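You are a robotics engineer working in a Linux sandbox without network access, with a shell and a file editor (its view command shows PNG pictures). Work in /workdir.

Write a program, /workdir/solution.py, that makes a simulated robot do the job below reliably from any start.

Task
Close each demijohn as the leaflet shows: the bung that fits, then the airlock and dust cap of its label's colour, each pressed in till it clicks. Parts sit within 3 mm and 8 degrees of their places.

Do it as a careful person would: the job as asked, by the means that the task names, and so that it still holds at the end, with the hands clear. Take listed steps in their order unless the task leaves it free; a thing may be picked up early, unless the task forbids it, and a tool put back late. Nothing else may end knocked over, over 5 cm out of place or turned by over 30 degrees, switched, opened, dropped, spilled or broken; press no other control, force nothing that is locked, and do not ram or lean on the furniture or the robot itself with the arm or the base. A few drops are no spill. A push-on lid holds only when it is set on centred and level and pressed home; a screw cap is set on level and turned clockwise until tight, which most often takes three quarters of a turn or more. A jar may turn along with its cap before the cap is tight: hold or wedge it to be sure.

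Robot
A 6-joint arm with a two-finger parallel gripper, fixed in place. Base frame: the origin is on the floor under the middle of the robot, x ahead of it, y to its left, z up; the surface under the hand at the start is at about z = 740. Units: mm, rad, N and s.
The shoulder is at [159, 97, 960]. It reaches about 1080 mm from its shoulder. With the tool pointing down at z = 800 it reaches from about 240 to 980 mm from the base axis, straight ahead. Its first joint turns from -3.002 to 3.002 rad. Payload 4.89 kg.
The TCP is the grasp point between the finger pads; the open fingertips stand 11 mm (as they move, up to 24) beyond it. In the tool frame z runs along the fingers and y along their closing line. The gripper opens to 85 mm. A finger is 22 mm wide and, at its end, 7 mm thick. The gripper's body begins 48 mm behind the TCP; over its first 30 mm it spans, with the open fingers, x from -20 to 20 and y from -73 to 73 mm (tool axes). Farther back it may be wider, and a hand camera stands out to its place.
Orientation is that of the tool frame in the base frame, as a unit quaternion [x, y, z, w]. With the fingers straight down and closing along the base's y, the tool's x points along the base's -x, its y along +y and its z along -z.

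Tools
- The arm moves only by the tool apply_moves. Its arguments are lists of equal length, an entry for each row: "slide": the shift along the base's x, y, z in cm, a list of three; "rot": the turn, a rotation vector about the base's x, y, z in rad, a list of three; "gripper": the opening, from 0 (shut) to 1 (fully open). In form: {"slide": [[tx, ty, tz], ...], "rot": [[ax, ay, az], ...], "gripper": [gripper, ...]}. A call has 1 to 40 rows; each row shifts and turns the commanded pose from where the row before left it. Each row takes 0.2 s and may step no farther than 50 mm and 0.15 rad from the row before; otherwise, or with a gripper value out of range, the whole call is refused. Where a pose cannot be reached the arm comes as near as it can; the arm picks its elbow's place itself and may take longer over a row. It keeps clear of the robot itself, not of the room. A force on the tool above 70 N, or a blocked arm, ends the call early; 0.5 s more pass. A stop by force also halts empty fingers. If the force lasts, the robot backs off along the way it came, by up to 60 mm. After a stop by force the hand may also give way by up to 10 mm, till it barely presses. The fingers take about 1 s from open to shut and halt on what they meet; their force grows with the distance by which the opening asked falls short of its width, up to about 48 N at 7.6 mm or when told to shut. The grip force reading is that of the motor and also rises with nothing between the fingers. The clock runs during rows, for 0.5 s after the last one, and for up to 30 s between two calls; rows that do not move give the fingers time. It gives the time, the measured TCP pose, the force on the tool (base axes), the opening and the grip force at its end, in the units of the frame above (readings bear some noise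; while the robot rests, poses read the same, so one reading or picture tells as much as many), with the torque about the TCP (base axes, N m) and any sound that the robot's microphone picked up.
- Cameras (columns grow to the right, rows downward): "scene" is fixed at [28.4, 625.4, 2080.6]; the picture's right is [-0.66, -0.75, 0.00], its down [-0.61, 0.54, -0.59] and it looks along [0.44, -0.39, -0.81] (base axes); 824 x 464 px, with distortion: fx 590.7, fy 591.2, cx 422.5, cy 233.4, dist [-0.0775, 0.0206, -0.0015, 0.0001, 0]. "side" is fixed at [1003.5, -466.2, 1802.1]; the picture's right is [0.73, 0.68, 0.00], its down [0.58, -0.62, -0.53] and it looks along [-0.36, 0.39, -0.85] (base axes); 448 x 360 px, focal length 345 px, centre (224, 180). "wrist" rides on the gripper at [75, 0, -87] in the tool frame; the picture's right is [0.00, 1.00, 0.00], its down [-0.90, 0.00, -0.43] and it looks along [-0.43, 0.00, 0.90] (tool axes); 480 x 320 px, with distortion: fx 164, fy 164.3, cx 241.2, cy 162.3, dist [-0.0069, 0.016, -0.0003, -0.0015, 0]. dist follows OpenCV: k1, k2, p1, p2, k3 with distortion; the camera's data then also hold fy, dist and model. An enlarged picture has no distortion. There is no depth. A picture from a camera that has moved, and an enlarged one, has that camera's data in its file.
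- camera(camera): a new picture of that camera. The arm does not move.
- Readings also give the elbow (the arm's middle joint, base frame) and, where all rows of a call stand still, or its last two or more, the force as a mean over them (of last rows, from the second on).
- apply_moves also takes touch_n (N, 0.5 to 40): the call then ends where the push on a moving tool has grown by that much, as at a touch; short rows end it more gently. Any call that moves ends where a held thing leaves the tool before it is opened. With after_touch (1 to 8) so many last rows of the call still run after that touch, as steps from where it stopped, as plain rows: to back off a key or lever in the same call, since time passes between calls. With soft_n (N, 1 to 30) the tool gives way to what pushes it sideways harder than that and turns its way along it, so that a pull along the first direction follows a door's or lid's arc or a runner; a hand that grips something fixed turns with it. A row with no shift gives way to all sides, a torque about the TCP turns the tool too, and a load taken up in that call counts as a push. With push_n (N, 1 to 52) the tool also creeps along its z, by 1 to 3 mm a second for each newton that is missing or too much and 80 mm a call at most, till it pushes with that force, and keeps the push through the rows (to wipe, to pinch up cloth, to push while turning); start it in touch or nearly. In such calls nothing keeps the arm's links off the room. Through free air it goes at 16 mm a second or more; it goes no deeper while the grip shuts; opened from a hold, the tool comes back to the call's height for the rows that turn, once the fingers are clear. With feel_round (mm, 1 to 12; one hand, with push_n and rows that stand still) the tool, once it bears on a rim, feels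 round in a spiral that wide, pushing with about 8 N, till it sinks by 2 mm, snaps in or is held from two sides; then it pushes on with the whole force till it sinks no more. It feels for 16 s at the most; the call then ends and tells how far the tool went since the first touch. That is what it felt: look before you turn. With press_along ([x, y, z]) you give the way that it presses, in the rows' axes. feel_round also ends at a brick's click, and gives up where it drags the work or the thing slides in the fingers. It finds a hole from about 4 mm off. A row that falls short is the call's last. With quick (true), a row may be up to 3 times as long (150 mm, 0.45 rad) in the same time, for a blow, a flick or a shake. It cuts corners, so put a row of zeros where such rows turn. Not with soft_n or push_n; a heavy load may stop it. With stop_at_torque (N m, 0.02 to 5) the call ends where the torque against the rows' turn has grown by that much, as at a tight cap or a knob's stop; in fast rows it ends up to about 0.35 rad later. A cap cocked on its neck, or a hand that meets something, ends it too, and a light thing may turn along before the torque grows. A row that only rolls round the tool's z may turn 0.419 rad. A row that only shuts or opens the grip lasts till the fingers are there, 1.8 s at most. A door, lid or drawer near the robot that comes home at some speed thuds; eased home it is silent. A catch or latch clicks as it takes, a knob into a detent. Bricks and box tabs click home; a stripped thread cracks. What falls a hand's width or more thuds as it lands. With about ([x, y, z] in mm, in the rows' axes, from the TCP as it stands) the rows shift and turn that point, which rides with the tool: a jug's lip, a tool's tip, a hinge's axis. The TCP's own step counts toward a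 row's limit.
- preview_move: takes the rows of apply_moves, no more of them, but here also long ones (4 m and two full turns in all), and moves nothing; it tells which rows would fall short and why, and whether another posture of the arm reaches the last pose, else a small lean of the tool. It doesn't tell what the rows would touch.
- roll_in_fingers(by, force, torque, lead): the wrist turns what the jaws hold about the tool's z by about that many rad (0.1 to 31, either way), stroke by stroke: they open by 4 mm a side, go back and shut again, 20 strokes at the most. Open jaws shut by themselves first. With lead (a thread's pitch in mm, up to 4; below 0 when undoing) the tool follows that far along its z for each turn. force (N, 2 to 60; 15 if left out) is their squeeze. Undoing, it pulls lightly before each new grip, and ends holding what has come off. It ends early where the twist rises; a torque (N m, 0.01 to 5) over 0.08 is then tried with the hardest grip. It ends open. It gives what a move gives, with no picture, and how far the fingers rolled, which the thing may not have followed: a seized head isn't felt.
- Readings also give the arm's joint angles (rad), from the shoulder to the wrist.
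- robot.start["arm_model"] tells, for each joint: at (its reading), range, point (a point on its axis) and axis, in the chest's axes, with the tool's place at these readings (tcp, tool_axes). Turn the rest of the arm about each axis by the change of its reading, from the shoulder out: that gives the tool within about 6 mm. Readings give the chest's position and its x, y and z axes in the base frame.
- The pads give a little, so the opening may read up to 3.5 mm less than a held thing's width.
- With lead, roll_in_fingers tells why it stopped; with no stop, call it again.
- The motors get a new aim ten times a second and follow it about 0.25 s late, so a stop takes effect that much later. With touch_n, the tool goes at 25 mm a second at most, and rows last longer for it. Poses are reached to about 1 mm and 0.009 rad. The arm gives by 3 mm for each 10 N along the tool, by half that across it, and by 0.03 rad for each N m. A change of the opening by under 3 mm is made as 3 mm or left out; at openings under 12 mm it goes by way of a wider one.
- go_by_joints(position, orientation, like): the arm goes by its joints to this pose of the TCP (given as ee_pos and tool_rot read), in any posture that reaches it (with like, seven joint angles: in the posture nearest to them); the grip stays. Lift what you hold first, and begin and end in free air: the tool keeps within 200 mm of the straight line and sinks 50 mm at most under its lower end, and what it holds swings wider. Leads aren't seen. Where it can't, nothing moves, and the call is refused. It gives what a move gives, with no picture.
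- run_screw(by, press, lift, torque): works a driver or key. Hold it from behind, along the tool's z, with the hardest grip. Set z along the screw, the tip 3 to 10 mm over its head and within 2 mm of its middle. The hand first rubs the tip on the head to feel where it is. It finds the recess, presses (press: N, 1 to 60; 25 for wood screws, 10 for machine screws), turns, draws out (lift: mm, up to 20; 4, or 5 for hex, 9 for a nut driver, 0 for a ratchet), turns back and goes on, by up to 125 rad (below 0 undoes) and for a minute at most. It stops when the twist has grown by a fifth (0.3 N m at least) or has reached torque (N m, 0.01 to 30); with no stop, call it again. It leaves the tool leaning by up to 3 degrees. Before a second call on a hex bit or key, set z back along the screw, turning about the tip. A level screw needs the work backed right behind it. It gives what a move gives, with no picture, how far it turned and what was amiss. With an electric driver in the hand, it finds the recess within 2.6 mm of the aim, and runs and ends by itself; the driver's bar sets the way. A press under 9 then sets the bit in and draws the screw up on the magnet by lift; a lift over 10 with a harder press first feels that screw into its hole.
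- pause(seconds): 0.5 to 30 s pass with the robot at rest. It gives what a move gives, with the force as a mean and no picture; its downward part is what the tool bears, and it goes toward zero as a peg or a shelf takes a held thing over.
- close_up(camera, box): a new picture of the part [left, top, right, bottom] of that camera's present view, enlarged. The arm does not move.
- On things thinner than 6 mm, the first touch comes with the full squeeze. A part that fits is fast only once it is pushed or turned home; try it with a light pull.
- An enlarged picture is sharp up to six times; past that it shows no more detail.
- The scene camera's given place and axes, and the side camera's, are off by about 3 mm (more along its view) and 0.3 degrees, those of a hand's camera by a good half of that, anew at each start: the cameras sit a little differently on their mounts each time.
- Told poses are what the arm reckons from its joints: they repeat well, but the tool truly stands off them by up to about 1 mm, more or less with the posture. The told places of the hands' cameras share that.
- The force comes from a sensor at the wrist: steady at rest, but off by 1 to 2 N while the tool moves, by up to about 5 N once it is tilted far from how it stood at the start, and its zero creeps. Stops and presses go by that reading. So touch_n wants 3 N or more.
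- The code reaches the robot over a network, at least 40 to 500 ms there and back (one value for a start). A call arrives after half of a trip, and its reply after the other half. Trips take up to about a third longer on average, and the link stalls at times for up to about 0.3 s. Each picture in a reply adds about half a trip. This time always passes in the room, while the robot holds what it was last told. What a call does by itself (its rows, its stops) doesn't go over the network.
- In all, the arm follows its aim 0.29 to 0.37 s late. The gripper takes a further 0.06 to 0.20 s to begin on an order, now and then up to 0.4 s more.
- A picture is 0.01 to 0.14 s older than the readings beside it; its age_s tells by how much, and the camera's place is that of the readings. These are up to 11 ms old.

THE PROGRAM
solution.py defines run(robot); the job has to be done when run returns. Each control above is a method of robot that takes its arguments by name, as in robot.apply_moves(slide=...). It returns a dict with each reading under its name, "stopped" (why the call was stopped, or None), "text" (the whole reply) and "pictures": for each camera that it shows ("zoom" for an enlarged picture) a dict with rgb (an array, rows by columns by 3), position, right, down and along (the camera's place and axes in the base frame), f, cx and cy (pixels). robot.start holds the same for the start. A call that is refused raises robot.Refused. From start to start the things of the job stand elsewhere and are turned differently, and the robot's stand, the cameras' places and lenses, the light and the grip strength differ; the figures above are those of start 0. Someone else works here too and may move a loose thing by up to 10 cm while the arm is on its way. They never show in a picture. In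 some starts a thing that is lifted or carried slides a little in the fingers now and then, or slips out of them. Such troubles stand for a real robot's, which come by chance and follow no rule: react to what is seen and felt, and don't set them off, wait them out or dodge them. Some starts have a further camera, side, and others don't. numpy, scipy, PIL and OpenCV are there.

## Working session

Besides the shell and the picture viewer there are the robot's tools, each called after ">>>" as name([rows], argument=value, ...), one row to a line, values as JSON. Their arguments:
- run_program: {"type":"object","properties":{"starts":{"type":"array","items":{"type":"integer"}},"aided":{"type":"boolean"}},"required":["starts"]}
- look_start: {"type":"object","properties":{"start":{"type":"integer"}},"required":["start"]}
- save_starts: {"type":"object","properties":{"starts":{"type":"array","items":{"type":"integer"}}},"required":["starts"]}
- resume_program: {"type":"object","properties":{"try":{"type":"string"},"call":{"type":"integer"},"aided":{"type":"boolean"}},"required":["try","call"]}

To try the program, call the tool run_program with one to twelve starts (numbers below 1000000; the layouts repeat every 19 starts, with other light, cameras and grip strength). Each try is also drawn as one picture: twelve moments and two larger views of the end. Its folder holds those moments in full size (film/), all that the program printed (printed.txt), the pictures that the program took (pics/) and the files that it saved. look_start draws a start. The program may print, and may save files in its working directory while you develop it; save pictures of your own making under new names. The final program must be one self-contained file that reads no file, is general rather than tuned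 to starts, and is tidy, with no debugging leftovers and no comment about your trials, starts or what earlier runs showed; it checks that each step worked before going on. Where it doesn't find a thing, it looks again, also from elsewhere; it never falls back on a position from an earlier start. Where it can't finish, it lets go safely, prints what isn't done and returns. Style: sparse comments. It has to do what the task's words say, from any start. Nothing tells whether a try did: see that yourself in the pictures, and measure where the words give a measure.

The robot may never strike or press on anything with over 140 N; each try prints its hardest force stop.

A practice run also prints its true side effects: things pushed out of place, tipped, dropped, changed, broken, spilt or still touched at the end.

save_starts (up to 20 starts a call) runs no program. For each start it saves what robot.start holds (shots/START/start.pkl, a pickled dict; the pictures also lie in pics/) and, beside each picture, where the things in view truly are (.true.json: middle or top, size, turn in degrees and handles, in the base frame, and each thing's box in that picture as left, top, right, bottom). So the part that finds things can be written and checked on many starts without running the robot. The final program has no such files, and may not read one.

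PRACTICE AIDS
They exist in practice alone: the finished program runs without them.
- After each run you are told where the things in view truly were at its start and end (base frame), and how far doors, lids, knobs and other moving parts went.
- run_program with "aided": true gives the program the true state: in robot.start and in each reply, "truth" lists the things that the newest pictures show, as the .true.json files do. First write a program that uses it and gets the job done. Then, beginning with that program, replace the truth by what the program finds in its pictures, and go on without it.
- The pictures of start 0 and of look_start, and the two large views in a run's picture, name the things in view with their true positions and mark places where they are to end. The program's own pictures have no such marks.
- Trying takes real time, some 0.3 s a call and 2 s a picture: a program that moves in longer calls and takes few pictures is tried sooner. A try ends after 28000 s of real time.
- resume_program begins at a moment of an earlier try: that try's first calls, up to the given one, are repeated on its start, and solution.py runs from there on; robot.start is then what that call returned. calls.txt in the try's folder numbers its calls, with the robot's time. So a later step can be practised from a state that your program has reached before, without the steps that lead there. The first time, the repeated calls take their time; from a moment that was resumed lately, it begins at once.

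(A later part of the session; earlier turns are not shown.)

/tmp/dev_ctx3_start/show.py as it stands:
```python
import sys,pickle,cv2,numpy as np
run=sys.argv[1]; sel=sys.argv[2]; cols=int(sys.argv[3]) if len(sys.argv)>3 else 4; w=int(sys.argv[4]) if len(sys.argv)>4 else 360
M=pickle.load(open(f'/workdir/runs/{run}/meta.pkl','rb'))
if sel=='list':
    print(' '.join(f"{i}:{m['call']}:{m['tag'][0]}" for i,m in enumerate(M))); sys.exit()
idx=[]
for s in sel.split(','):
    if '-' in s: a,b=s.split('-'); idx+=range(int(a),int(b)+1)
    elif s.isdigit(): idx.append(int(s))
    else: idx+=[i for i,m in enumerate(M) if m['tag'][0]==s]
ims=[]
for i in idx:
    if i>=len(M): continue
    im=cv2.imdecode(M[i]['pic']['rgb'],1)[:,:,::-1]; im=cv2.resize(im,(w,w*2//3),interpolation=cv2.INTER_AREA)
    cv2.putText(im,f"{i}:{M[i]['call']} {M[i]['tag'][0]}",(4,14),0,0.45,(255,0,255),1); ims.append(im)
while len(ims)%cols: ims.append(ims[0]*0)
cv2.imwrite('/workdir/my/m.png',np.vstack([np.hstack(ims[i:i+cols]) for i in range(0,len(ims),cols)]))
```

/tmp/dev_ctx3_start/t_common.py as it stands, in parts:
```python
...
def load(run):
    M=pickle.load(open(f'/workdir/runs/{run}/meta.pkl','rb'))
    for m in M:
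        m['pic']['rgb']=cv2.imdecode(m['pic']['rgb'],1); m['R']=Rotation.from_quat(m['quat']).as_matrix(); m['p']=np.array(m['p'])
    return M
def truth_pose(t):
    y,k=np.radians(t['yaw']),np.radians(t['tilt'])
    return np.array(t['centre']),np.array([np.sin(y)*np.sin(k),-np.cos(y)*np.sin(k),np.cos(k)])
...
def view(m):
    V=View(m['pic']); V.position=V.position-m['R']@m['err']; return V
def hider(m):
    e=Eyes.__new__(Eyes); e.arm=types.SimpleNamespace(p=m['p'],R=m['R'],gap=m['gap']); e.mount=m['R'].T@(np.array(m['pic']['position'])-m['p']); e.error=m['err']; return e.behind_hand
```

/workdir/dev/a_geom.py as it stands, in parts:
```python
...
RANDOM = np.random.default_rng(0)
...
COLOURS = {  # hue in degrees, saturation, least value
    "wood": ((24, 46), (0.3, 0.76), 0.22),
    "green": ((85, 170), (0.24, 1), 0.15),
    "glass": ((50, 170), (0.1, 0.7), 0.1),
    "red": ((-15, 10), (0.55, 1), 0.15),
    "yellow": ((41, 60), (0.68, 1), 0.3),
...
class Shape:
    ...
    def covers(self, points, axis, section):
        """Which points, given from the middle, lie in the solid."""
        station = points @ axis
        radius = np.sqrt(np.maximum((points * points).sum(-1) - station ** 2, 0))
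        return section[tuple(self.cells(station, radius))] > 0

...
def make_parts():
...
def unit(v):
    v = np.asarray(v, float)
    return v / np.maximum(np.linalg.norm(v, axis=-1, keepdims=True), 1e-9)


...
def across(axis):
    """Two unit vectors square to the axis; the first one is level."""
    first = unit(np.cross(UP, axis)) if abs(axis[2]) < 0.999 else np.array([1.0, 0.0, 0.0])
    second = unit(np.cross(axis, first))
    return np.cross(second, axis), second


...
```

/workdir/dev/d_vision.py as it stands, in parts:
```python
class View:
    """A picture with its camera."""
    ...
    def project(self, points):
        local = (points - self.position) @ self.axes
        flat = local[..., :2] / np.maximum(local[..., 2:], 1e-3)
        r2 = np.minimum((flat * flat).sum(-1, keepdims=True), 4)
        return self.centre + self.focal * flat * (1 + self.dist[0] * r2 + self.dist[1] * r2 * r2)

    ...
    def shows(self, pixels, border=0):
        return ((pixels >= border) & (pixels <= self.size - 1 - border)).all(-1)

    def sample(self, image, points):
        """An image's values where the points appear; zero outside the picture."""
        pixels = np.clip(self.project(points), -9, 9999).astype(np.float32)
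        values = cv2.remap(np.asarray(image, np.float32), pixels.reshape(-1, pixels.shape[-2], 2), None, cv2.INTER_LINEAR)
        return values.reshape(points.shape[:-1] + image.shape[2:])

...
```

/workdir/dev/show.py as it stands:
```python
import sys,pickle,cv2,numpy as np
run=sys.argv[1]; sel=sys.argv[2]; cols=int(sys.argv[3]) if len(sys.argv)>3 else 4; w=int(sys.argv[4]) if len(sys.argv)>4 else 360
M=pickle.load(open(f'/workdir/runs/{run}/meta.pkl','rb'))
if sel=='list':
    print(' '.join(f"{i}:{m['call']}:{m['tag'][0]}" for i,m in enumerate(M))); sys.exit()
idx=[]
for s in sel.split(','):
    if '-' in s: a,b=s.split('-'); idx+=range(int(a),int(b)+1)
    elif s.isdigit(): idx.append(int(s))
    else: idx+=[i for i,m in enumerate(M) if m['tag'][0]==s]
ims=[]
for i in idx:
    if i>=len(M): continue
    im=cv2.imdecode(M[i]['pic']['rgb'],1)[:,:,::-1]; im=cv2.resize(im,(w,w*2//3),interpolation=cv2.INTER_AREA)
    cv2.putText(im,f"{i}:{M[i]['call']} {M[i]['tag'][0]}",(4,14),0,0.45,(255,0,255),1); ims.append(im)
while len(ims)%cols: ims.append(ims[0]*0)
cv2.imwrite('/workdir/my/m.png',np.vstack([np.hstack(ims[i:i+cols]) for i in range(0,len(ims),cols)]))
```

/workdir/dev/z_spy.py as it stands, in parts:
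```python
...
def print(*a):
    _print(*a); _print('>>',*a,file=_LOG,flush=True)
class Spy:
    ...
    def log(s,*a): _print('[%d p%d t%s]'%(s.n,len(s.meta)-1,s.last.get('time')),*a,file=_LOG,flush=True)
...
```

View /workdir/runs/016_start1/film.png

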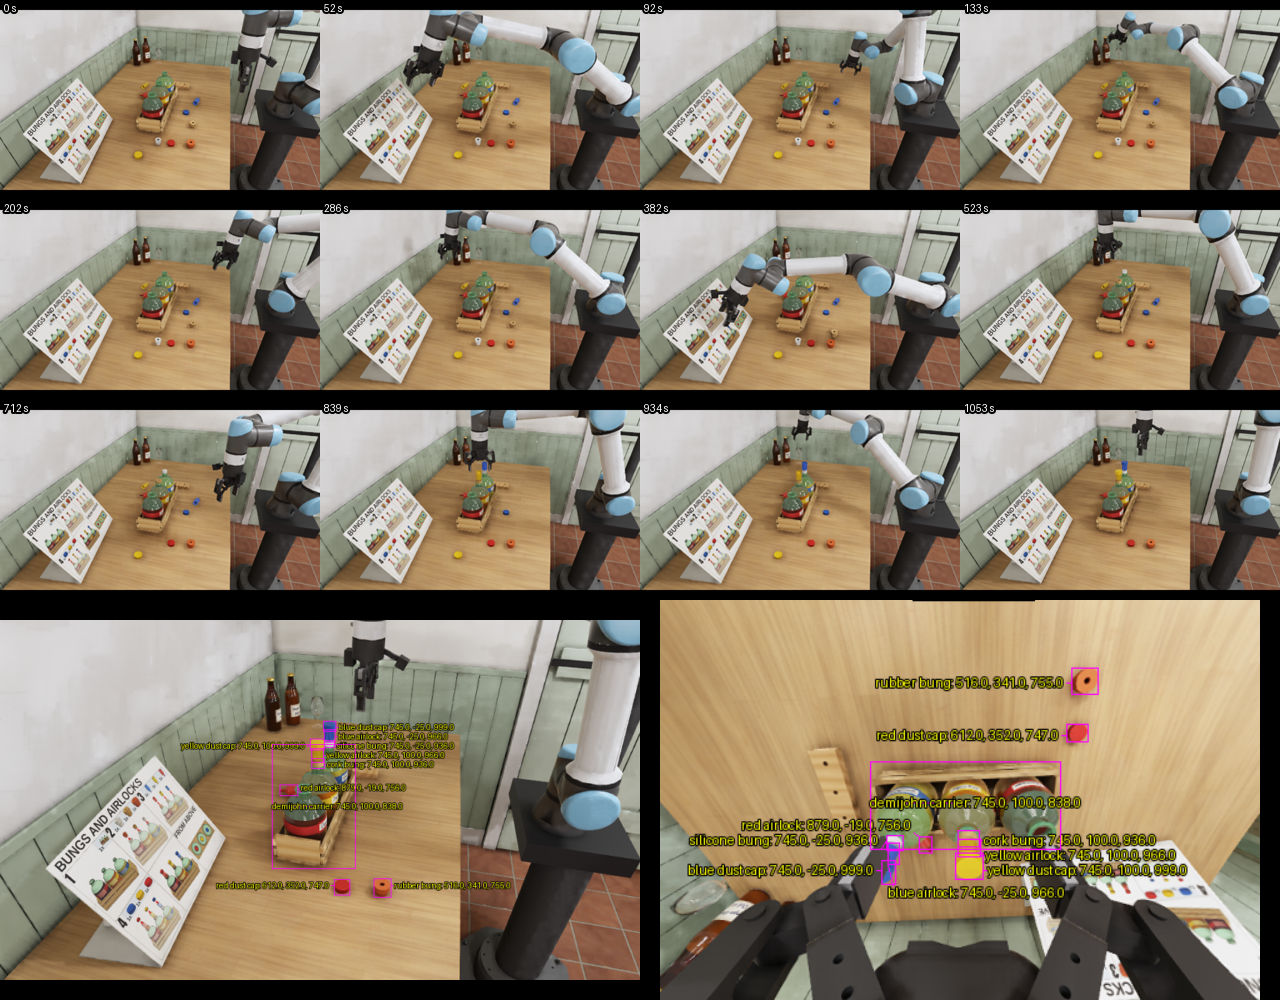

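```bash
cd /workdir && cat dev/t_col.py; cat dev/t_common.py; python3 dev/show.py 016_start1 4,5,9,13,17,127,76,83,86,87,88,90 4 400
```

```text
from t_common import *
for i in range(38):
    T={}
    for c in ['scene','wrist','side']:
        f=f'../shots/{i}/pics/000_{c}.true.json'
        if os.path.exists(f):
            for t in json.load(open(f))['things']: T[t['name']]=t
    s=pickle.load(open(f'../shots/{i}/start.pkl','rb'))
    print(i,list(s['pictures']),[ (T[n]['centre'],T[n]['yaw'],T[n]['size']) if n in T else None for n in ('demijohn carrier','airlock block')],T['rubber bung']['centre'] if 'rubber bung' in T else None)
import pickle,json,time,sys,os
HERE=os.path.dirname(os.path.abspath(__file__))
for f in ('a_geom','b_arm','c_room','d_vision'):
    if os.path.exists(f'{HERE}/{f}.py'): exec(open(f'{HERE}/{f}.py').read())
np.set_printoptions(precision=2,suppress=True,linewidth=150)
F=pickle.load(open(HERE+'/frames.pkl','rb'))
LEAF=[(317,256,.9),(360,206,8.5),(287,207,12.4),(336,180,1.9),(350,221,-7.4),(368,225,-2.8),(277,182,2.9),(319,224,7.3),(266,156,-16.2),(286,227,-2.5),(253,218,-.3),(417,146,1.8),(317,234,10.1),(262,211,18.3),(388,164,-4.4),(310,247,-2),(371,229,2.3),(397,113,.9),(226,184,1)]
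def truth(i):
    d={}
    for c in ['scene','wrist','side']:
        for t in json.load(open(f'{HERE}/../shots/{i}/pics/000_{c}.true.json'))['things']: d[t['name']]=t
    return d
def setup(i):
    s=pickle.load(open(f'{HERE}/../shots/{i}/start.pkl','rb')); K=Kinematics(s)
    parts=make_parts(); room=Room(parts); T=truth(i)
    x,y,a=F[i%19]; u=heading(np.radians(a+90)); v=heading(np.radians(a)); o=np.array([x,y,740.])
    room.crate=(o,u); room.block=(o-310*u-30*v,v); lu,lv,la=LEAF[i%19]; room.leaflet=(o+lu*u+lv*v,heading(np.radians(a+90+la)))
    room.jars=[Demijohn(o+k*125*u+196*UP,colour=c) for k,c in ((1,'red'),(0,'yellow'),(-1,'blue'))]
    for p in parts:
        t=T[p.name]; p.centre=np.array(t['centre']); ya=np.radians(t['yaw'])
        p.axis=UP if t['tilt']<45 else np.array([np.sin(ya),-np.cos(ya),0])
    return s,K,room,parts,o,u,v
def load(run):
    M=pickle.load(open(f'/workdir/runs/{run}/meta.pkl','rb'))
    for m in M:
        m['pic']['rgb']=cv2.imdecode(m['pic']['rgb'],1); m['R']=Rotation.from_quat(m['quat']).as_matrix(); m['p']=np.array(m['p'])
    return M
def truth_pose(t):
    y,k=np.radians(t['yaw']),np.radians(t['tilt'])
    return np.array(t['centre']),np.array([np.sin(y)*np.sin(k),-np.cos(y)*np.sin(k),np.cos(k)])
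def montage(ims,cols,name='m'):
    ims=list(ims)
    while len(ims)%cols: ims.append(ims[0]*0)
    cv2.imwrite(f'/workdir/my/{name}.png',np.vstack([np.hstack(ims[i:i+cols]) for i in range(0,len(ims),cols)]))
def draw(V,shape,f,text='',scale=1,hidden=None):
    im=cv2.resize((V.rgb[...,::-1]*255).astype(np.uint8),None,fx=scale,fy=scale,interpolation=cv2.INTER_CUBIC if scale>1 else cv2.INTER_AREA)
    if f is not None:
        P,_=shape.edges(f.axis,V.position-f.centre); P=P+f.centre
        if hidden: P=P[~hidden(P)]
        for p in V.project(P): cv2.circle(im,tuple(np.round(((p+.5)*scale-.5)*16).astype(int).tolist()),12,(255,0,255),-1,cv2.LINE_AA,4)
        text+=f' e{f.edge:.2f} f{f.fill:.2f} s{f.spill:.2f}'
    cv2.putText(im,text,(4,14),0,0.45,(0,0,0),3); cv2.putText(im,text,(4,14),0,0.45,(255,255,255),1)
    return im
import types
def view(m):
    V=View(m['pic']); V.position=V.position-m['R']@m['err']; return V
def hider(m):
    e=Eyes.__new__(Eyes); e.arm=types.SimpleNamespace(p=m['p'],R=m['R'],gap=m['gap']); e.mount=m['R'].T@(np.array(m['pic']['position'])-m['p']); e.error=m['err']; return e.behind_hand
```

View /workdir/my/m.png

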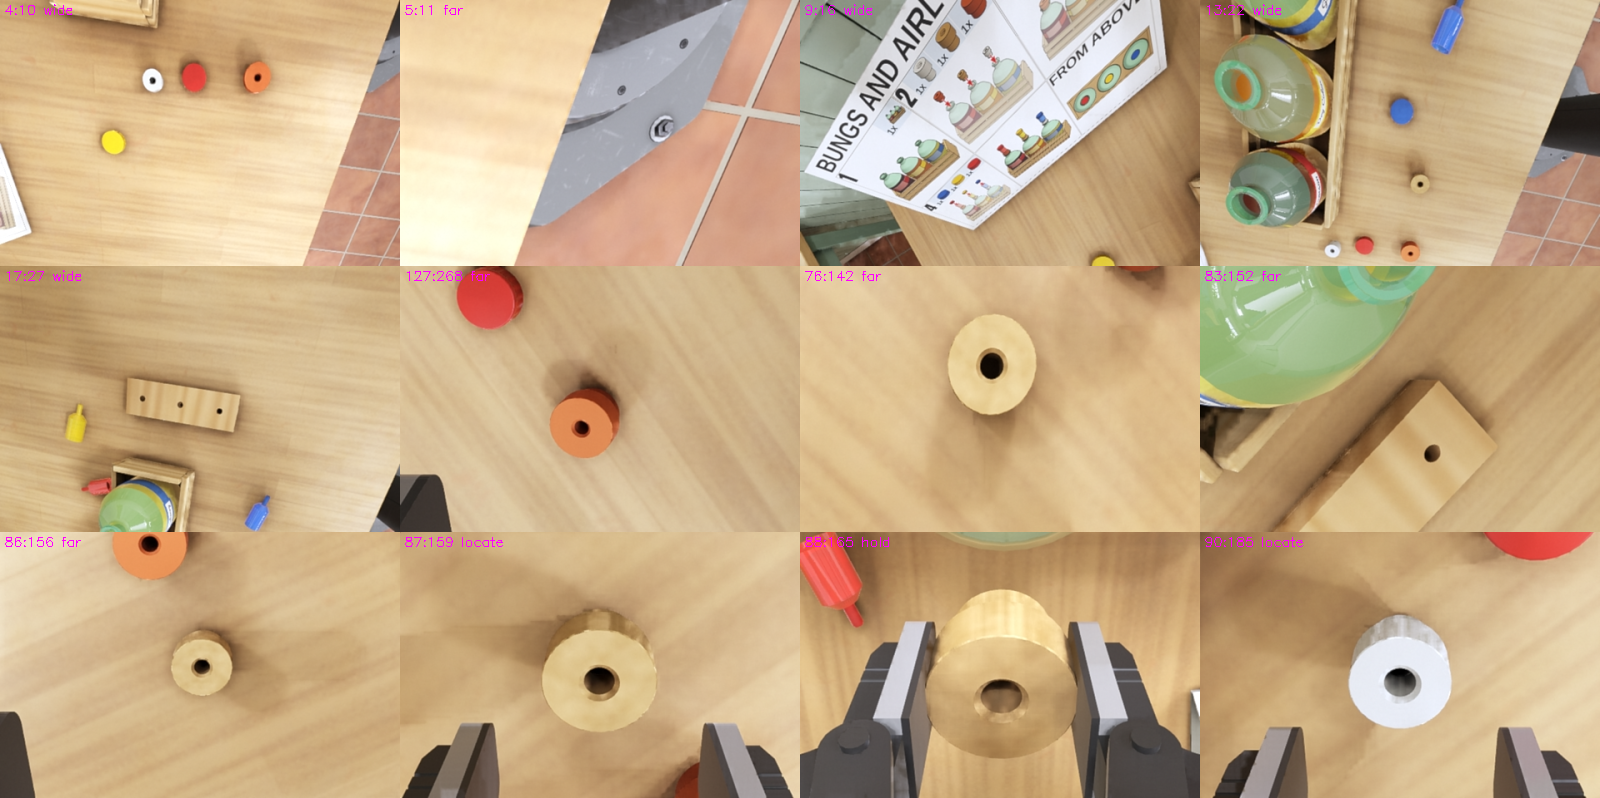

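```bash
cd /workdir && ls runs; cat > dev/t_col2.py <<'EOF'
from t_common import *
import glob
parts={p.name:p for p in make_parts()}
def pix(V,p,c,a,hid=None):
    eye=V.position-c
    sheet=RANDOM.uniform(-1,1,(900,2))@np.array(across(unit(eye)))*p.shape.size
    rays=sheet[:,None]+np.linspace(-1,1,40)[:,None]*p.shape.size*unit(sheet-eye)[:,None]
    ins=p.shape.covers(rays*1.25,a,p.shape.section).any(1)
    P=c+sheet[ins]; P=P[V.shows(V.project(P),2)]
    if hid is not None and len(P): P=P[~hid(P)]
    if len(P)<40: return None
    return V.sample(V.rgb,P)
D=[]
for r in sorted(glob.glob('/workdir/runs/*/meta.pkl')):
    run=r.split('/')[-2]
    if run<'009': continue
    try: M=load(run)
    except Exception as e: print(run,e); continue
    for i,m in enumerate(M):
        if m['tag'][0] not in('far','locate','hold','wide','mouth') or 'err' not in m or m['pic']['rgb'].shape[1]>500 and False: continue
        if np.linalg.norm(np.array(m['pic']['position'])-m['p'])>200: continue
        V=view(m); h=hider(m)
        for n,t in m['truth'].items():
            if n not in parts: continue
            c,a=truth_pose(t)
            if V.focal[0]/np.linalg.norm(V.position-c)<0.7: continue
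            if m['tag'][0]=='hold' and m['tag'][1]!=n: continue
            if m['tag'][0] in('wide','far','locate') and c[2]>775: continue
            if m['tag'][0]=='mouth' and m['tag'][1]!=n: continue
            x=pix(V,parts[n],c,a,h)
            if x is not None: D.append((run,i,m['tag'][0],n,x,V.rgb[::8,::8].reshape(-1,3)))
pickle.dump(D,open('col.pkl','wb')); print(len(D))
EOF
cd dev && python3 t_col2.py; cat > t_col3.py <<'EOF'
from t_common import *
D=pickle.load(open('col.pkl','rb'))
def hsv(x): return cv2.cvtColor(x[None].astype(np.float32),cv2.COLOR_RGB2HSV)[0]
import collections
G=collections.defaultdict(list)
for run,i,tag,n,x,bg in D:
    k=n if 'bung' in n else n.split()[0]
    h=hsv(x); h[:,0]=(h[:,0]+60)%360-60
    G[run.split('_')[1],k].append(np.median(h,0))
    if tag in('far','locate','wide'): G[run.split('_')[1],'table'].append(np.median(hsv(bg),0))
for k in ['table','rubber bung','cork bung','silicone bung','red','yellow','blue']:
    print(k)
    for (s,kk),v in sorted(G.items()):
        if kk==k:
            v=np.array(v); print('  ',s,len(v),'H',np.percentile(v[:,0],[5,50,95]).round(0),'S',np.percentile(v[:,1],[5,50,95]),'V',np.percentile(v[:,2],[5,50,95]))
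EOF
python3 t_col3.py
```

```text
002_start15
003_start16
004_start16
005_start16
006_start14
006_start16
008_start14
008_start16
009_start14
009_start16
010_start14
011_start14
012_start14
012_start3
013_start14
013_start3
014_start0
014_start17
014_start5
014_start8
015_start0
015_start17
015_start5
015_start8
016_start1
016_start2
016_start4
016_start6
016_start7
016_start9
1273
table
   start0 151 H [31. 35. 36.] S [0.43 0.47 0.54] V [0.64 0.77 0.9 ]
   start1 83 H [35. 36. 38.] S [0.3  0.35 0.43] V [0.7  0.83 0.89]
   start14 55 H [30. 34. 36.] S [0.47 0.5  0.6 ] V [0.54 0.78 0.85]
   start16 47 H [30. 33. 34.] S [0.48 0.52 0.62] V [0.6  0.76 0.84]
   start17 172 H [30. 33. 34.] S [0.43 0.49 0.57] V [0.55 0.7  0.8 ]
   start2 22 H [32. 37. 38.] S [0.43 0.46 0.62] V [0.61 0.84 0.91]
   start3 50 H [31. 34. 36.] S [0.39 0.45 0.54] V [0.48 0.66 0.73]
   start4 23 H [34. 38. 40.] S [0.39 0.45 0.56] V [0.58 0.72 0.79]
   start5 87 H [33. 37. 39.] S [0.45 0.48 0.57] V [0.57 0.72 0.77]
   start6 25 H [30. 33. 34.] S [0.5  0.53 0.61] V [0.58 0.71 0.77]
   start7 26 H [33. 35. 36.] S [0.45 0.5  0.55] V [0.7  0.79 0.86]
   start8 184 H [31. 35. 42.] S [0.21 0.48 0.57] V [0.62 0.75 0.85]
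   start9 36 H [31. 35. 36.] S [0.4  0.44 0.55] V [0.54 0.73 0.8 ]
rubber bung
   start0 12 H [15. 19. 21.] S [0.74 0.78 0.82] V [0.58 0.82 0.94]
   start1 17 H [23. 24. 26.] S [0.6  0.61 0.66] V [0.88 0.92 0.96]
   start14 8 H [16. 16. 20.] S [0.78 0.83 0.83] V [0.59 0.66 0.8 ]
   start16 7 H [18. 18. 21.] S [0.76 0.81 0.82] V [0.72 0.78 0.85]
   start17 9 H [16. 19. 19.] S [0.76 0.77 0.82] V [0.59 0.75 0.78]
   start2 5 H [18. 23. 24.] S [0.73 0.73 0.8 ] V [0.64 0.85 0.92]
   start3 7 H [17. 20. 21.] S [0.74 0.75 0.8 ] V [0.58 0.73 0.78]
   start4 5 H [19. 20. 22.] S [0.77 0.79 0.79] V [0.65 0.68 0.81]
   start5 7 H [16. 21. 23.] S [0.72 0.74 0.83] V [0.49 0.78 0.87]
   start6 5 H [18. 19. 19.] S [0.77 0.78 0.82] V [0.71 0.76 0.8 ]
   start7 4 H [18. 20. 23.] S [0.71 0.76 0.82] V [0.71 0.79 0.87]
   start8 30 H [13. 16. 21.] S [0.75 0.83 0.88] V [0.36 0.64 0.89]
   start9 4 H [17. 18. 19.] S [0.77 0.78 0.81] V [0.58 0.67 0.67]
cork bung
   start0 20 H [31. 34. 37.] S [0.51 0.58 0.66] V [0.54 0.65 0.81]
   start1 16 H [38. 41. 42.] S [0.31 0.36 0.42] V [0.79 0.87 0.92]
   start14 10 H [33. 36. 37.] S [0.53 0.56 0.58] V [0.64 0.79 0.81]
   start16 7 H [31. 33. 35.] S [0.56 0.58 0.67] V [0.5  0.71 0.78]
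   start17 25 H [30. 35. 36.] S [0.48 0.54 0.68] V [0.42 0.72 0.82]
   start2 4 H [34. 35. 37.] S [0.57 0.61 0.64] V [0.66 0.7  0.79]
   start3 7 H [34. 38. 39.] S [0.46 0.47 0.52] V [0.63 0.7  0.75]
   start4 4 H [37. 38. 41.] S [0.48 0.52 0.53] V [0.68 0.71 0.75]
   start5 13 H [34. 38. 40.] S [0.53 0.55 0.66] V [0.51 0.69 0.76]
   start6 5 H [34. 36. 37.] S [0.53 0.56 0.58] V [0.67 0.75 0.79]
   start7 5 H [35. 37. 38.] S [0.52 0.53 0.57] V [0.7  0.78 0.86]
   start8 20 H [32. 35. 38.] S [0.51 0.58 0.63] V [0.63 0.73 0.85]
   start9 6 H [31. 37. 39.] S [0.46 0.48 0.62] V [0.42 0.7  0.77]
silicone bung
   start0 13 H [32. 43. 54.] S [0.04 0.06 0.29] V [0.47 0.89 0.97]
   start1 8 H [ 52. 222. 239.] S [0.01 0.03 0.05] V [0.83 0.94 0.99]
   start14 10 H [36. 40. 41.] S [0.03 0.07 0.15] V [0.65 0.87 0.95]
   start16 8 H [31. 33. 34.] S [0.13 0.15 0.18] V [0.73 0.85 0.9 ]
   start17 35 H [24. 30. 31.] S [0.05 0.13 0.27] V [0.47 0.71 0.88]
   start2 5 H [37. 44. 46.] S [0.02 0.05 0.14] V [0.81 0.94 0.99]
   start3 6 H [ 28.  87. 208.] S [0.02 0.04 0.06] V [0.57 0.69 0.75]
   start4 4 H [ 48.  52. 115.] S [0.03 0.1  0.13] V [0.62 0.73 0.79]
   start5 8 H [42. 61. 65.] S [0.06 0.1  0.21] V [0.63 0.76 0.83]
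   start6 4 H [32. 33. 35.] S [0.08 0.12 0.13] V [0.77 0.83 0.86]
   start7 4 H [38. 38. 39.] S [0.13 0.14 0.16] V [0.77 0.83 0.89]
   start8 38 H [37. 40. 41.] S [0.04 0.16 0.2 ] V [0.62 0.71 0.92]
   start9 4 H [29. 34. 40.] S [0.01 0.06 0.1 ] V [0.63 0.72 0.87]
red
   start0 49 H [4. 5. 7.] S [0.69 0.74 0.82] V [0.58 0.82 0.9 ]
   start1 22 H [3. 3. 4.] S [0.65 0.7  0.75] V [0.8  0.86 0.91]
   start14 24 H [4. 5. 7.] S [0.71 0.77 0.82] V [0.63 0.8  0.9 ]
   start16 18 H [5. 7. 8.] S [0.73 0.74 0.83] V [0.74 0.83 0.9 ]
   start17 36 H [3. 4. 6.] S [0.7  0.76 0.81] V [0.69 0.77 0.85]
   start2 9 H [5. 6. 9.] S [0.72 0.78 0.81] V [0.79 0.84 0.95]
   start3 11 H [3. 4. 5.] S [0.69 0.74 0.8 ] V [0.64 0.7  0.76]
   start4 8 H [4. 5. 7.] S [0.7  0.75 0.8 ] V [0.71 0.75 0.8 ]
   start5 12 H [5. 5. 7.] S [0.73 0.77 0.8 ] V [0.72 0.76 0.8 ]
   start6 9 H [4. 5. 7.] S [0.74 0.81 0.84] V [0.71 0.75 0.82]
   start7 10 H [5. 6. 8.] S [0.73 0.79 0.83] V [0.62 0.81 0.89]
   start8 51 H [4. 5. 7.] S [0.73 0.77 0.84] V [0.68 0.8  0.86]
   start9 19 H [3. 5. 6.] S [0.7  0.74 0.81] V [0.68 0.75 0.83]
yellow
   start0 56 H [47. 49. 53.] S [0.72 0.82 0.86] V [0.78 0.89 0.99]
   start1 14 H [50. 52. 54.] S [0.71 0.75 0.82] V [0.79 0.87 0.93]
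   start14 19 H [45. 49. 53.] S [0.79 0.83 0.88] V [0.8  0.89 1.  ]
   start16 19 H [45. 47. 47.] S [0.81 0.84 0.89] V [0.79 0.86 0.92]
   start17 57 H [44. 46. 50.] S [0.79 0.8  0.86] V [0.73 0.79 0.85]
   start2 7 H [45. 46. 49.] S [0.57 0.85 0.88] V [0.79 0.84 0.87]
   start3 10 H [49. 50. 52.] S [0.77 0.81 0.86] V [0.72 0.76 0.83]
   start4 7 H [50. 51. 53.] S [0.79 0.81 0.86] V [0.78 0.82 0.89]
   start5 33 H [41. 49. 53.] S [0.77 0.84 0.88] V [0.58 0.77 0.87]
   start6 10 H [41. 46. 47.] S [0.8  0.86 0.88] V [0.7  0.78 0.84]
   start7 10 H [47. 49. 50.] S [0.82 0.84 0.89] V [0.79 0.9  0.94]
   start8 37 H [41. 48. 49.] S [0.77 0.84 0.89] V [0.66 0.84 0.94]
   start9 10 H [47. 49. 51.] S [0.79 0.81 0.87] V [0.75 0.8  0.88]
blue
   start0 24 H [218. 222. 226.] S [0.53 0.58 0.64] V [0.34 0.78 0.87]
   start1 16 H [219. 220. 221.] S [0.59 0.64 0.7 ] V [0.77 0.89 0.98]
   start14 16 H [218. 223. 223.] S [0.59 0.61 0.67] V [0.52 0.79 0.82]
   start16 10 H [219. 222. 223.] S [0.44 0.59 0.63] V [0.58 0.68 0.75]
   start17 44 H [221. 223. 229.] S [0.55 0.61 0.71] V [0.24 0.59 0.79]
   start2 7 H [218. 218. 221.] S [0.53 0.57 0.63] V [0.7  0.77 0.85]
   start3 59 H [220. 224. 227.] S [0.59 0.69 0.8 ] V [0.28 0.41 0.7 ]
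   start4 11 H [175. 220. 221.] S [0.46 0.6  0.66] V [0.6  0.77 0.85]
   start5 29 H [219. 221. 233.] S [0.34 0.62 0.67] V [0.2  0.55 0.75]
   start6 9 H [220. 223. 225.] S [0.52 0.58 0.66] V [0.58 0.68 0.74]
   start7 9 H [218. 219. 224.] S [0.53 0.6  0.66] V [0.57 0.69 0.74]
   start8 52 H [219. 222. 225.] S [0.32 0.57 0.65] V [0.21 0.71 0.81]
   start9 11 H [218. 221. 226.] S [0.56 0.62 0.67] V [0.48 0.72 0.79]
```

>>> save_starts(starts=[100,101,102,103,104,105,106,107,108,109,110,111,112,113,114,115,116,117,118,119])

```text
shots/100: start.pkl, pics/000_scene.true.json, pics/000_wrist.true.json, pics/000_side.true.json
shots/101: start.pkl, pics/000_scene.true.json, pics/000_wrist.true.json, pics/000_side.true.json
shots/102: start.pkl, pics/000_scene.true.json, pics/000_wrist.true.json, pics/000_side.true.json
shots/103: start.pkl, pics/000_scene.true.json, pics/000_wrist.true.json, pics/000_side.true.json
shots/104: start.pkl, pics/000_scene.true.json, pics/000_wrist.true.json, pics/000_side.true.json
shots/105: start.pkl, pics/000_scene.true.json, pics/000_wrist.true.json, pics/000_side.true.json
shots/106: start.pkl, pics/000_scene.true.json, pics/000_wrist.true.json, pics/000_side.true.json
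shots/107: start.pkl, pics/000_scene.true.json, pics/000_wrist.true.json, pics/000_side.true.json
shots/108: start.pkl, pics/000_scene.true.json, pics/000_wrist.true.json, pics/000_side.true.json
shots/109: start.pkl, pics/000_scene.true.json, pics/000_wrist.true.json, pics/000_side.true.json
shots/110: start.pkl, pics/000_scene.true.json, pics/000_wrist.true.json, pics/000_side.true.json
shots/111: start.pkl, pics/000_scene.true.json, pics/000_wrist.true.json, pics/000_side.true.json
shots/112: start.pkl, pics/000_scene.true.json, pics/000_wrist.true.json, pics/000_side.true.json
shots/113: start.pkl, pics/000_scene.true.json, pics/000_wrist.true.json, pics/000_side.true.json
shots/114: start.pkl, pics/000_scene.true.json, pics/000_wrist.true.json, pics/000_side.true.json
shots/115: start.pkl, pics/000_scene.true.json, pics/000_wrist.true.json, pics/000_side.true.json
shots/116: start.pkl, pics/000_scene.true.json, pics/000_wrist.true.json, pics/000_side.true.json
shots/117: start.pkl, pics/000_scene.true.json, pics/000_wrist.true.json, pics/000_side.true.json
shots/118: start.pkl, pics/000_scene.true.json, pics/000_wrist.true.json, pics/000_side.true.json
shots/119: start.pkl, pics/000_scene.true.json, pics/000_wrist.true.json, pics/000_side.true.json
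```

>>> save_starts(starts=[120,121,122,123,124,125,126,127,128,129,130,131,132,133,134,135,136,137,138,139])

```text
shots/120: start.pkl, pics/000_scene.true.json, pics/000_wrist.true.json, pics/000_side.true.json
shots/121: start.pkl, pics/000_scene.true.json, pics/000_wrist.true.json, pics/000_side.true.json
shots/122: start.pkl, pics/000_scene.true.json, pics/000_wrist.true.json, pics/000_side.true.json
shots/123: start.pkl, pics/000_scene.true.json, pics/000_wrist.true.json, pics/000_side.true.json
shots/124: start.pkl, pics/000_scene.true.json, pics/000_wrist.true.json, pics/000_side.true.json
shots/125: start.pkl, pics/000_scene.true.json, pics/000_wrist.true.json, pics/000_side.true.json
shots/126: start.pkl, pics/000_scene.true.json, pics/000_wrist.true.json, pics/000_side.true.json
shots/127: start.pkl, pics/000_scene.true.json, pics/000_wrist.true.json, pics/000_side.true.json
shots/128: start.pkl, pics/000_scene.true.json, pics/000_wrist.true.json, pics/000_side.true.json
shots/129: start.pkl, pics/000_scene.true.json, pics/000_wrist.true.json, pics/000_side.true.json
shots/130: start.pkl, pics/000_scene.true.json, pics/000_wrist.true.json, pics/000_side.true.json
shots/131: start.pkl, pics/000_scene.true.json, pics/000_wrist.true.json, pics/000_side.true.json
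shots/132: start.pkl, pics/000_scene.true.json, pics/000_wrist.true.json, pics/000_side.true.json
shots/133: start.pkl, pics/000_scene.true.json, pics/000_wrist.true.json, pics/000_side.true.json
shots/134: start.pkl, pics/000_scene.true.json, pics/000_wrist.true.json, pics/000_side.true.json
shots/135: start.pkl, pics/000_scene.true.json, pics/000_wrist.true.json, pics/000_side.true.json
shots/136: start.pkl, pics/000_scene.true.json, pics/000_wrist.true.json, pics/000_side.true.json
shots/137: start.pkl, pics/000_scene.true.json, pics/000_wrist.true.json, pics/000_side.true.json
shots/138: start.pkl, pics/000_scene.true.json, pics/000_wrist.true.json, pics/000_side.true.json
shots/139: start.pkl, pics/000_scene.true.json, pics/000_wrist.true.json, pics/000_side.true.json
```

>>> save_starts(starts=[140,141,142,143,144,145,146,147,148,149,150,151,152,153,154,155,156,157,158,159])

```text
shots/140: start.pkl, pics/000_scene.true.json, pics/000_wrist.true.json, pics/000_side.true.json
shots/141: start.pkl, pics/000_scene.true.json, pics/000_wrist.true.json, pics/000_side.true.json
shots/142: start.pkl, pics/000_scene.true.json, pics/000_wrist.true.json, pics/000_side.true.json
shots/143: start.pkl, pics/000_scene.true.json, pics/000_wrist.true.json, pics/000_side.true.json
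shots/144: start.pkl, pics/000_scene.true.json, pics/000_wrist.true.json, pics/000_side.true.json
shots/145: start.pkl, pics/000_scene.true.json, pics/000_wrist.true.json, pics/000_side.true.json
shots/146: start.pkl, pics/000_scene.true.json, pics/000_wrist.true.json, pics/000_side.true.json
shots/147: start.pkl, pics/000_scene.true.json, pics/000_wrist.true.json, pics/000_side.true.json
shots/148: start.pkl, pics/000_scene.true.json, pics/000_wrist.true.json, pics/000_side.true.json
shots/149: start.pkl, pics/000_scene.true.json, pics/000_wrist.true.json, pics/000_side.true.json
shots/150: start.pkl, pics/000_scene.true.json, pics/000_wrist.true.json, pics/000_side.true.json
shots/151: start.pkl, pics/000_scene.true.json, pics/000_wrist.true.json, pics/000_side.true.json
shots/152: start.pkl, pics/000_scene.true.json, pics/000_wrist.true.json, pics/000_side.true.json
shots/153: start.pkl, pics/000_scene.true.json, pics/000_wrist.true.json, pics/000_side.true.json
shots/154: start.pkl, pics/000_scene.true.json, pics/000_wrist.true.json, pics/000_side.true.json
shots/155: start.pkl, pics/000_scene.true.json, pics/000_wrist.true.json, pics/000_side.true.json
shots/156: start.pkl, pics/000_scene.true.json, pics/000_wrist.true.json, pics/000_side.true.json
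shots/157: start.pkl, pics/000_scene.true.json, pics/000_wrist.true.json, pics/000_side.true.json
shots/158: start.pkl, pics/000_scene.true.json, pics/000_wrist.true.json, pics/000_side.true.json
shots/159: start.pkl, pics/000_scene.true.json, pics/000_wrist.true.json, pics/000_side.true.json
```

```bash
cd /workdir/dev && cat > t_col4.py <<'EOF'
from t_common import *
ids=list(range(38))+list(range(100,160))
rows=[]
for i in ids:
    s=pickle.load(open(f'../shots/{i}/start.pkl','rb')); out=[]
    for c in ('wrist','scene','side'):
        V=View(s['pictures'][c]); m=(V.hue>24)&(V.hue<48)&(V.saturation>0.18)&(V.value>0.35)
        out+=[np.median(V.hue[m]),np.median(V.saturation[m]),np.median(V.value[m]),m.mean()]
    rows.append([i]+out)
R=np.array(rows)
for k,c in enumerate(('wrist','scene','side')):
    print(c,'H',np.percentile(R[:,1+4*k],[0,5,50,95,100]),'S',np.percentile(R[:,2+4*k],[0,5,50,95,100]),'V',np.percentile(R[:,3+4*k],[0,5,50,95,100]),'share',np.percentile(R[:,4+4*k],[0,5,50]))
o=np.argsort(R[:,2]); print(R[o[:10]]); print(R[o[-8:]]); o=np.argsort(R[:,1]); print(R[o[:5]]); print(R[o[-5:]])
print(np.corrcoef(R[:,[2,6,10,1,5,9]].T))
EOF
python3 t_col4.py
```

```text
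wrist H [30.91 32.92 35.29 38.04 39.5 ] S [0.34 0.41 0.47 0.52 0.56] V [0.53 0.65 0.76 0.87 0.91] share [0.32 0.38 0.5 ]
scene H [29.99 30.96 32.96 36.11 38.51] S [0.44 0.48 0.53 0.56 0.58] V [0.5  0.57 0.64 0.71 0.79] share [0.22 0.29 0.36]
side H [27.33 31.28 33.46 35.57 36.98] S [0.42 0.46 0.52 0.56 0.58] V [0.5  0.58 0.67 0.78 0.85] share [0.25 0.32 0.46]
[[  1.    37.09   0.34   0.85   0.38  32.89   0.48   0.75   0.31  34.55   0.45   0.63   0.51]
 [156.    37.45   0.37   0.91   0.37  36.57   0.46   0.66   0.3   33.84   0.51   0.7    0.52]
 [ 18.    39.36   0.39   0.86   0.46  34.49   0.51   0.64   0.31  36.25   0.49   0.64   0.25]
 [136.    38.57   0.39   0.76   0.45  32.59   0.52   0.69   0.33  34.38   0.52   0.73   0.53]
 [137.    36.85   0.41   0.77   0.38  33.72   0.5    0.65   0.39  32.39   0.53   0.63   0.41]
 [119.    37.31   0.41   0.78   0.43  33.65   0.53   0.64   0.36  32.67   0.53   0.61   0.32]
 [ 20.    36.39   0.41   0.88   0.59  31.85   0.51   0.63   0.36  32.21   0.49   0.7    0.34]
 [140.    37.99   0.42   0.8    0.48  33.87   0.51   0.63   0.34  33.19   0.48   0.79   0.48]
 [128.    38.32   0.42   0.7    0.48  33.91   0.5    0.65   0.35  34.09   0.49   0.6    0.47]
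 [114.    37.28   0.43   0.89   0.48  32.6    0.55   0.6    0.33  33.33   0.53   0.62   0.44]]
[[141.    34.51   0.51   0.73   0.46  32.     0.57   0.71   0.49  36.41   0.51   0.66   0.45]
 [145.    34.47   0.51   0.73   0.58  38.51   0.49   0.53   0.42  33.1    0.55   0.62   0.45]
 [115.    33.83   0.51   0.7    0.48  32.92   0.54   0.66   0.34  34.53   0.51   0.62   0.5 ]
 [ 16.    33.06   0.52   0.77   0.66  32.06   0.55   0.66   0.37  31.57   0.54   0.68   0.38]
 [  6.    33.16   0.53   0.69   0.56  30.81   0.55   0.59   0.44  32.62   0.53   0.5    0.36]
 [ 15.    34.04   0.54   0.77   0.52  33.28   0.52   0.65   0.31  32.8    0.53   0.65   0.39]
 [ 31.    30.91   0.56   0.83   0.76  34.87   0.53   0.7    0.43  36.59   0.48   0.78   0.62]
 [ 22.    32.56   0.56   0.71   0.67  30.86   0.56   0.57   0.38  32.31   0.53   0.66   0.58]]
[[ 31.    30.91   0.56   0.83   0.76  34.87   0.53   0.7    0.43  36.59   0.48   0.78   0.62]
 [ 22.    32.56   0.56   0.71   0.67  30.86   0.56   0.57   0.38  32.31   0.53   0.66   0.58]
 [154.    32.6    0.51   0.75   0.55  32.18   0.53   0.57   0.3   32.8    0.49   0.69   0.5 ]
 [120.    32.71   0.46   0.8    0.36  32.     0.5    0.63   0.37  27.33   0.57   0.67   0.75]
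 [ 30.    32.91   0.49   0.81   0.45  30.98   0.52   0.64   0.36  31.65   0.53   0.64   0.33]]
[[128.    38.32   0.42   0.7    0.48  33.91   0.5    0.65   0.35  34.09   0.49   0.6    0.47]
 [135.    38.49   0.46   0.81   0.66  34.4    0.52   0.67   0.34  33.81   0.51   0.68   0.49]
 [136.    38.57   0.39   0.76   0.45  32.59   0.52   0.69   0.33  34.38   0.52   0.73   0.53]
 [ 18.    39.36   0.39   0.86   0.46  34.49   0.51   0.64   0.31  36.25   0.49   0.64   0.25]
 [126.    39.5    0.43   0.53   0.61  32.84   0.56   0.62   0.38  33.64   0.52   0.64   0.59]]
[[ 1.    0.42  0.31 -0.72 -0.15 -0.06]
 [ 0.42  1.    0.54 -0.11 -0.65 -0.18]
 [ 0.31  0.54  1.   -0.1  -0.24 -0.62]
 [-0.72 -0.11 -0.1   1.    0.23  0.19]
 [-0.15 -0.65 -0.24  0.23  1.    0.36]
 [-0.06 -0.18 -0.62  0.19  0.36  1.  ]]
```

```bash
cd /workdir/dev && cat > t_col5.py <<'EOF'
from t_common import *
import collections
D=pickle.load(open('col.pkl','rb'))
def hsv(x): return cv2.cvtColor(x[None].astype(np.float32),cv2.COLOR_RGB2HSV)[0]
col={p.name:p.colour for p in make_parts()}
def inside(h,c):
    (a,b),(l,m),d=c; return (((h[:,0]-a)%360<=b-a)&(h[:,1]>=l)&(h[:,1]<=m)&(h[:,2]>=d))
def gam(bg,lo,hi):
    h=hsv(bg); w=h[:,1][(h[:,0]>24)&(h[:,0]<48)&(h[:,1]>.18)&(h[:,2]>.35)]
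    return np.clip(np.log(.52)/np.log(1-np.median(w)),lo,hi) if w.size>.1*len(h) else 1
NEW=dict(COLOURS,orange=((8,26),(0.64,1),0.2),tan=((26,47),(0.3,0.8),0.2),white=((0,360),(0,0.25),0.42),yellow=((41,62),(0.66,1),0.3),red=((-15,11),(0.55,1),0.15))
for name,C,lo,hi in (('old',COLOURS,1,1),('gamma',COLOURS,.85,1.8),('new',NEW,.85,1.8),('new1',NEW,1,1.8)):
    G=collections.defaultdict(list); B=collections.defaultdict(list)
    for run,i,tag,n,x,bg in D:
        g=gam(bg,lo,hi); h=hsv(x**g); h[:,2]=x.max(1); hb=hsv(bg**g); hb[:,2]=bg.max(1)
        G[col[n]].append((inside(h,C[col[n]]).mean(),run[4:],tag)); 
        if tag in('far','locate'): B[col[n]].append(inside(hb,C[col[n]]).mean())
    print(name)
    for k,v in G.items():
        f=np.array([a[0] for a in v]); 
        print('  %-7s'%k,np.percentile(f,[2,10,25,50]),'start1',np.round(np.percentile([a[0] for a in v if a[1]=='start1'],[10,50]),2),'bg',np.percentile(B[k],[25,50,90]))
EOF
python3 t_col5.py
```

```text
old
  tan     [0.24 0.75 0.9  0.94] start1 [0.12 0.6 ] bg [0.9  0.93 1.  ]
  white   [0.28 0.34 0.7  0.84] start1 [0.86 0.92] bg [0.03 0.04 0.1 ]
  red     [0.69 0.82 0.94 0.99] start1 [0.99 1.  ] bg [0.06 0.07 0.11]
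  orange  [0.05 0.09 0.86 0.94] start1 [0.05 0.07] bg [0.04 0.06 0.12]
  yellow  [0.44 0.68 0.74 0.94] start1 [0.67 0.73] bg [0.05 0.07 0.11]
  blue    [0.58 0.72 0.97 1.  ] start1 [0.98 1.  ] bg [0.06 0.07 0.12]
gamma
  tan     [0.63 0.81 0.92 0.94] start1 [0.89 0.94] bg [0.92 0.94 1.  ]
  white   [0.27 0.32 0.79 0.87] start1 [0.85 0.92] bg [0.03 0.04 0.1 ]
  red     [0.67 0.83 0.93 0.98] start1 [0.99 1.  ] bg [0.06 0.07 0.11]
  orange  [0.75 0.86 0.92 0.95] start1 [0.92 0.96] bg [0.04 0.06 0.12]
  yellow  [0.55 0.65 0.77 0.92] start1 [0.84 0.92] bg [0.05 0.07 0.11]
  blue    [0.42 0.72 0.97 1.  ] start1 [0.99 1.  ] bg [0.06 0.07 0.12]
new
  tan     [0.63 0.82 0.92 0.94] start1 [0.89 0.94] bg [0.93 0.95 1.  ]
  white   [0.38 0.45 0.82 0.89] start1 [0.86 0.92] bg [0.03 0.04 0.11]
  red     [0.69 0.85 0.96 0.99] start1 [0.99 1.  ] bg [0.06 0.07 0.11]
  orange  [0.75 0.86 0.93 0.96] start1 [0.92 0.96] bg [0.05 0.06 0.12]
  yellow  [0.57 0.67 0.81 0.94] start1 [0.85 0.93] bg [0.05 0.07 0.12]
  blue    [0.42 0.72 0.97 1.  ] start1 [0.99 1.  ] bg [0.06 0.07 0.12]
new1
  tan     [0.63 0.82 0.91 0.94] start1 [0.89 0.94] bg [0.93 0.94 1.  ]
  white   [0.38 0.45 0.8  0.87] start1 [0.86 0.92] bg [0.03 0.04 0.11]
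  red     [0.72 0.87 0.97 0.99] start1 [0.99 1.  ] bg [0.06 0.07 0.11]
  orange  [0.75 0.86 0.93 0.96] start1 [0.92 0.96] bg [0.05 0.07 0.12]
  yellow  [0.5  0.7  0.8  0.95] start1 [0.85 0.93] bg [0.05 0.07 0.12]
  blue    [0.58 0.72 0.97 1.  ] start1 [0.99 1.  ] bg [0.06 0.07 0.12]
```

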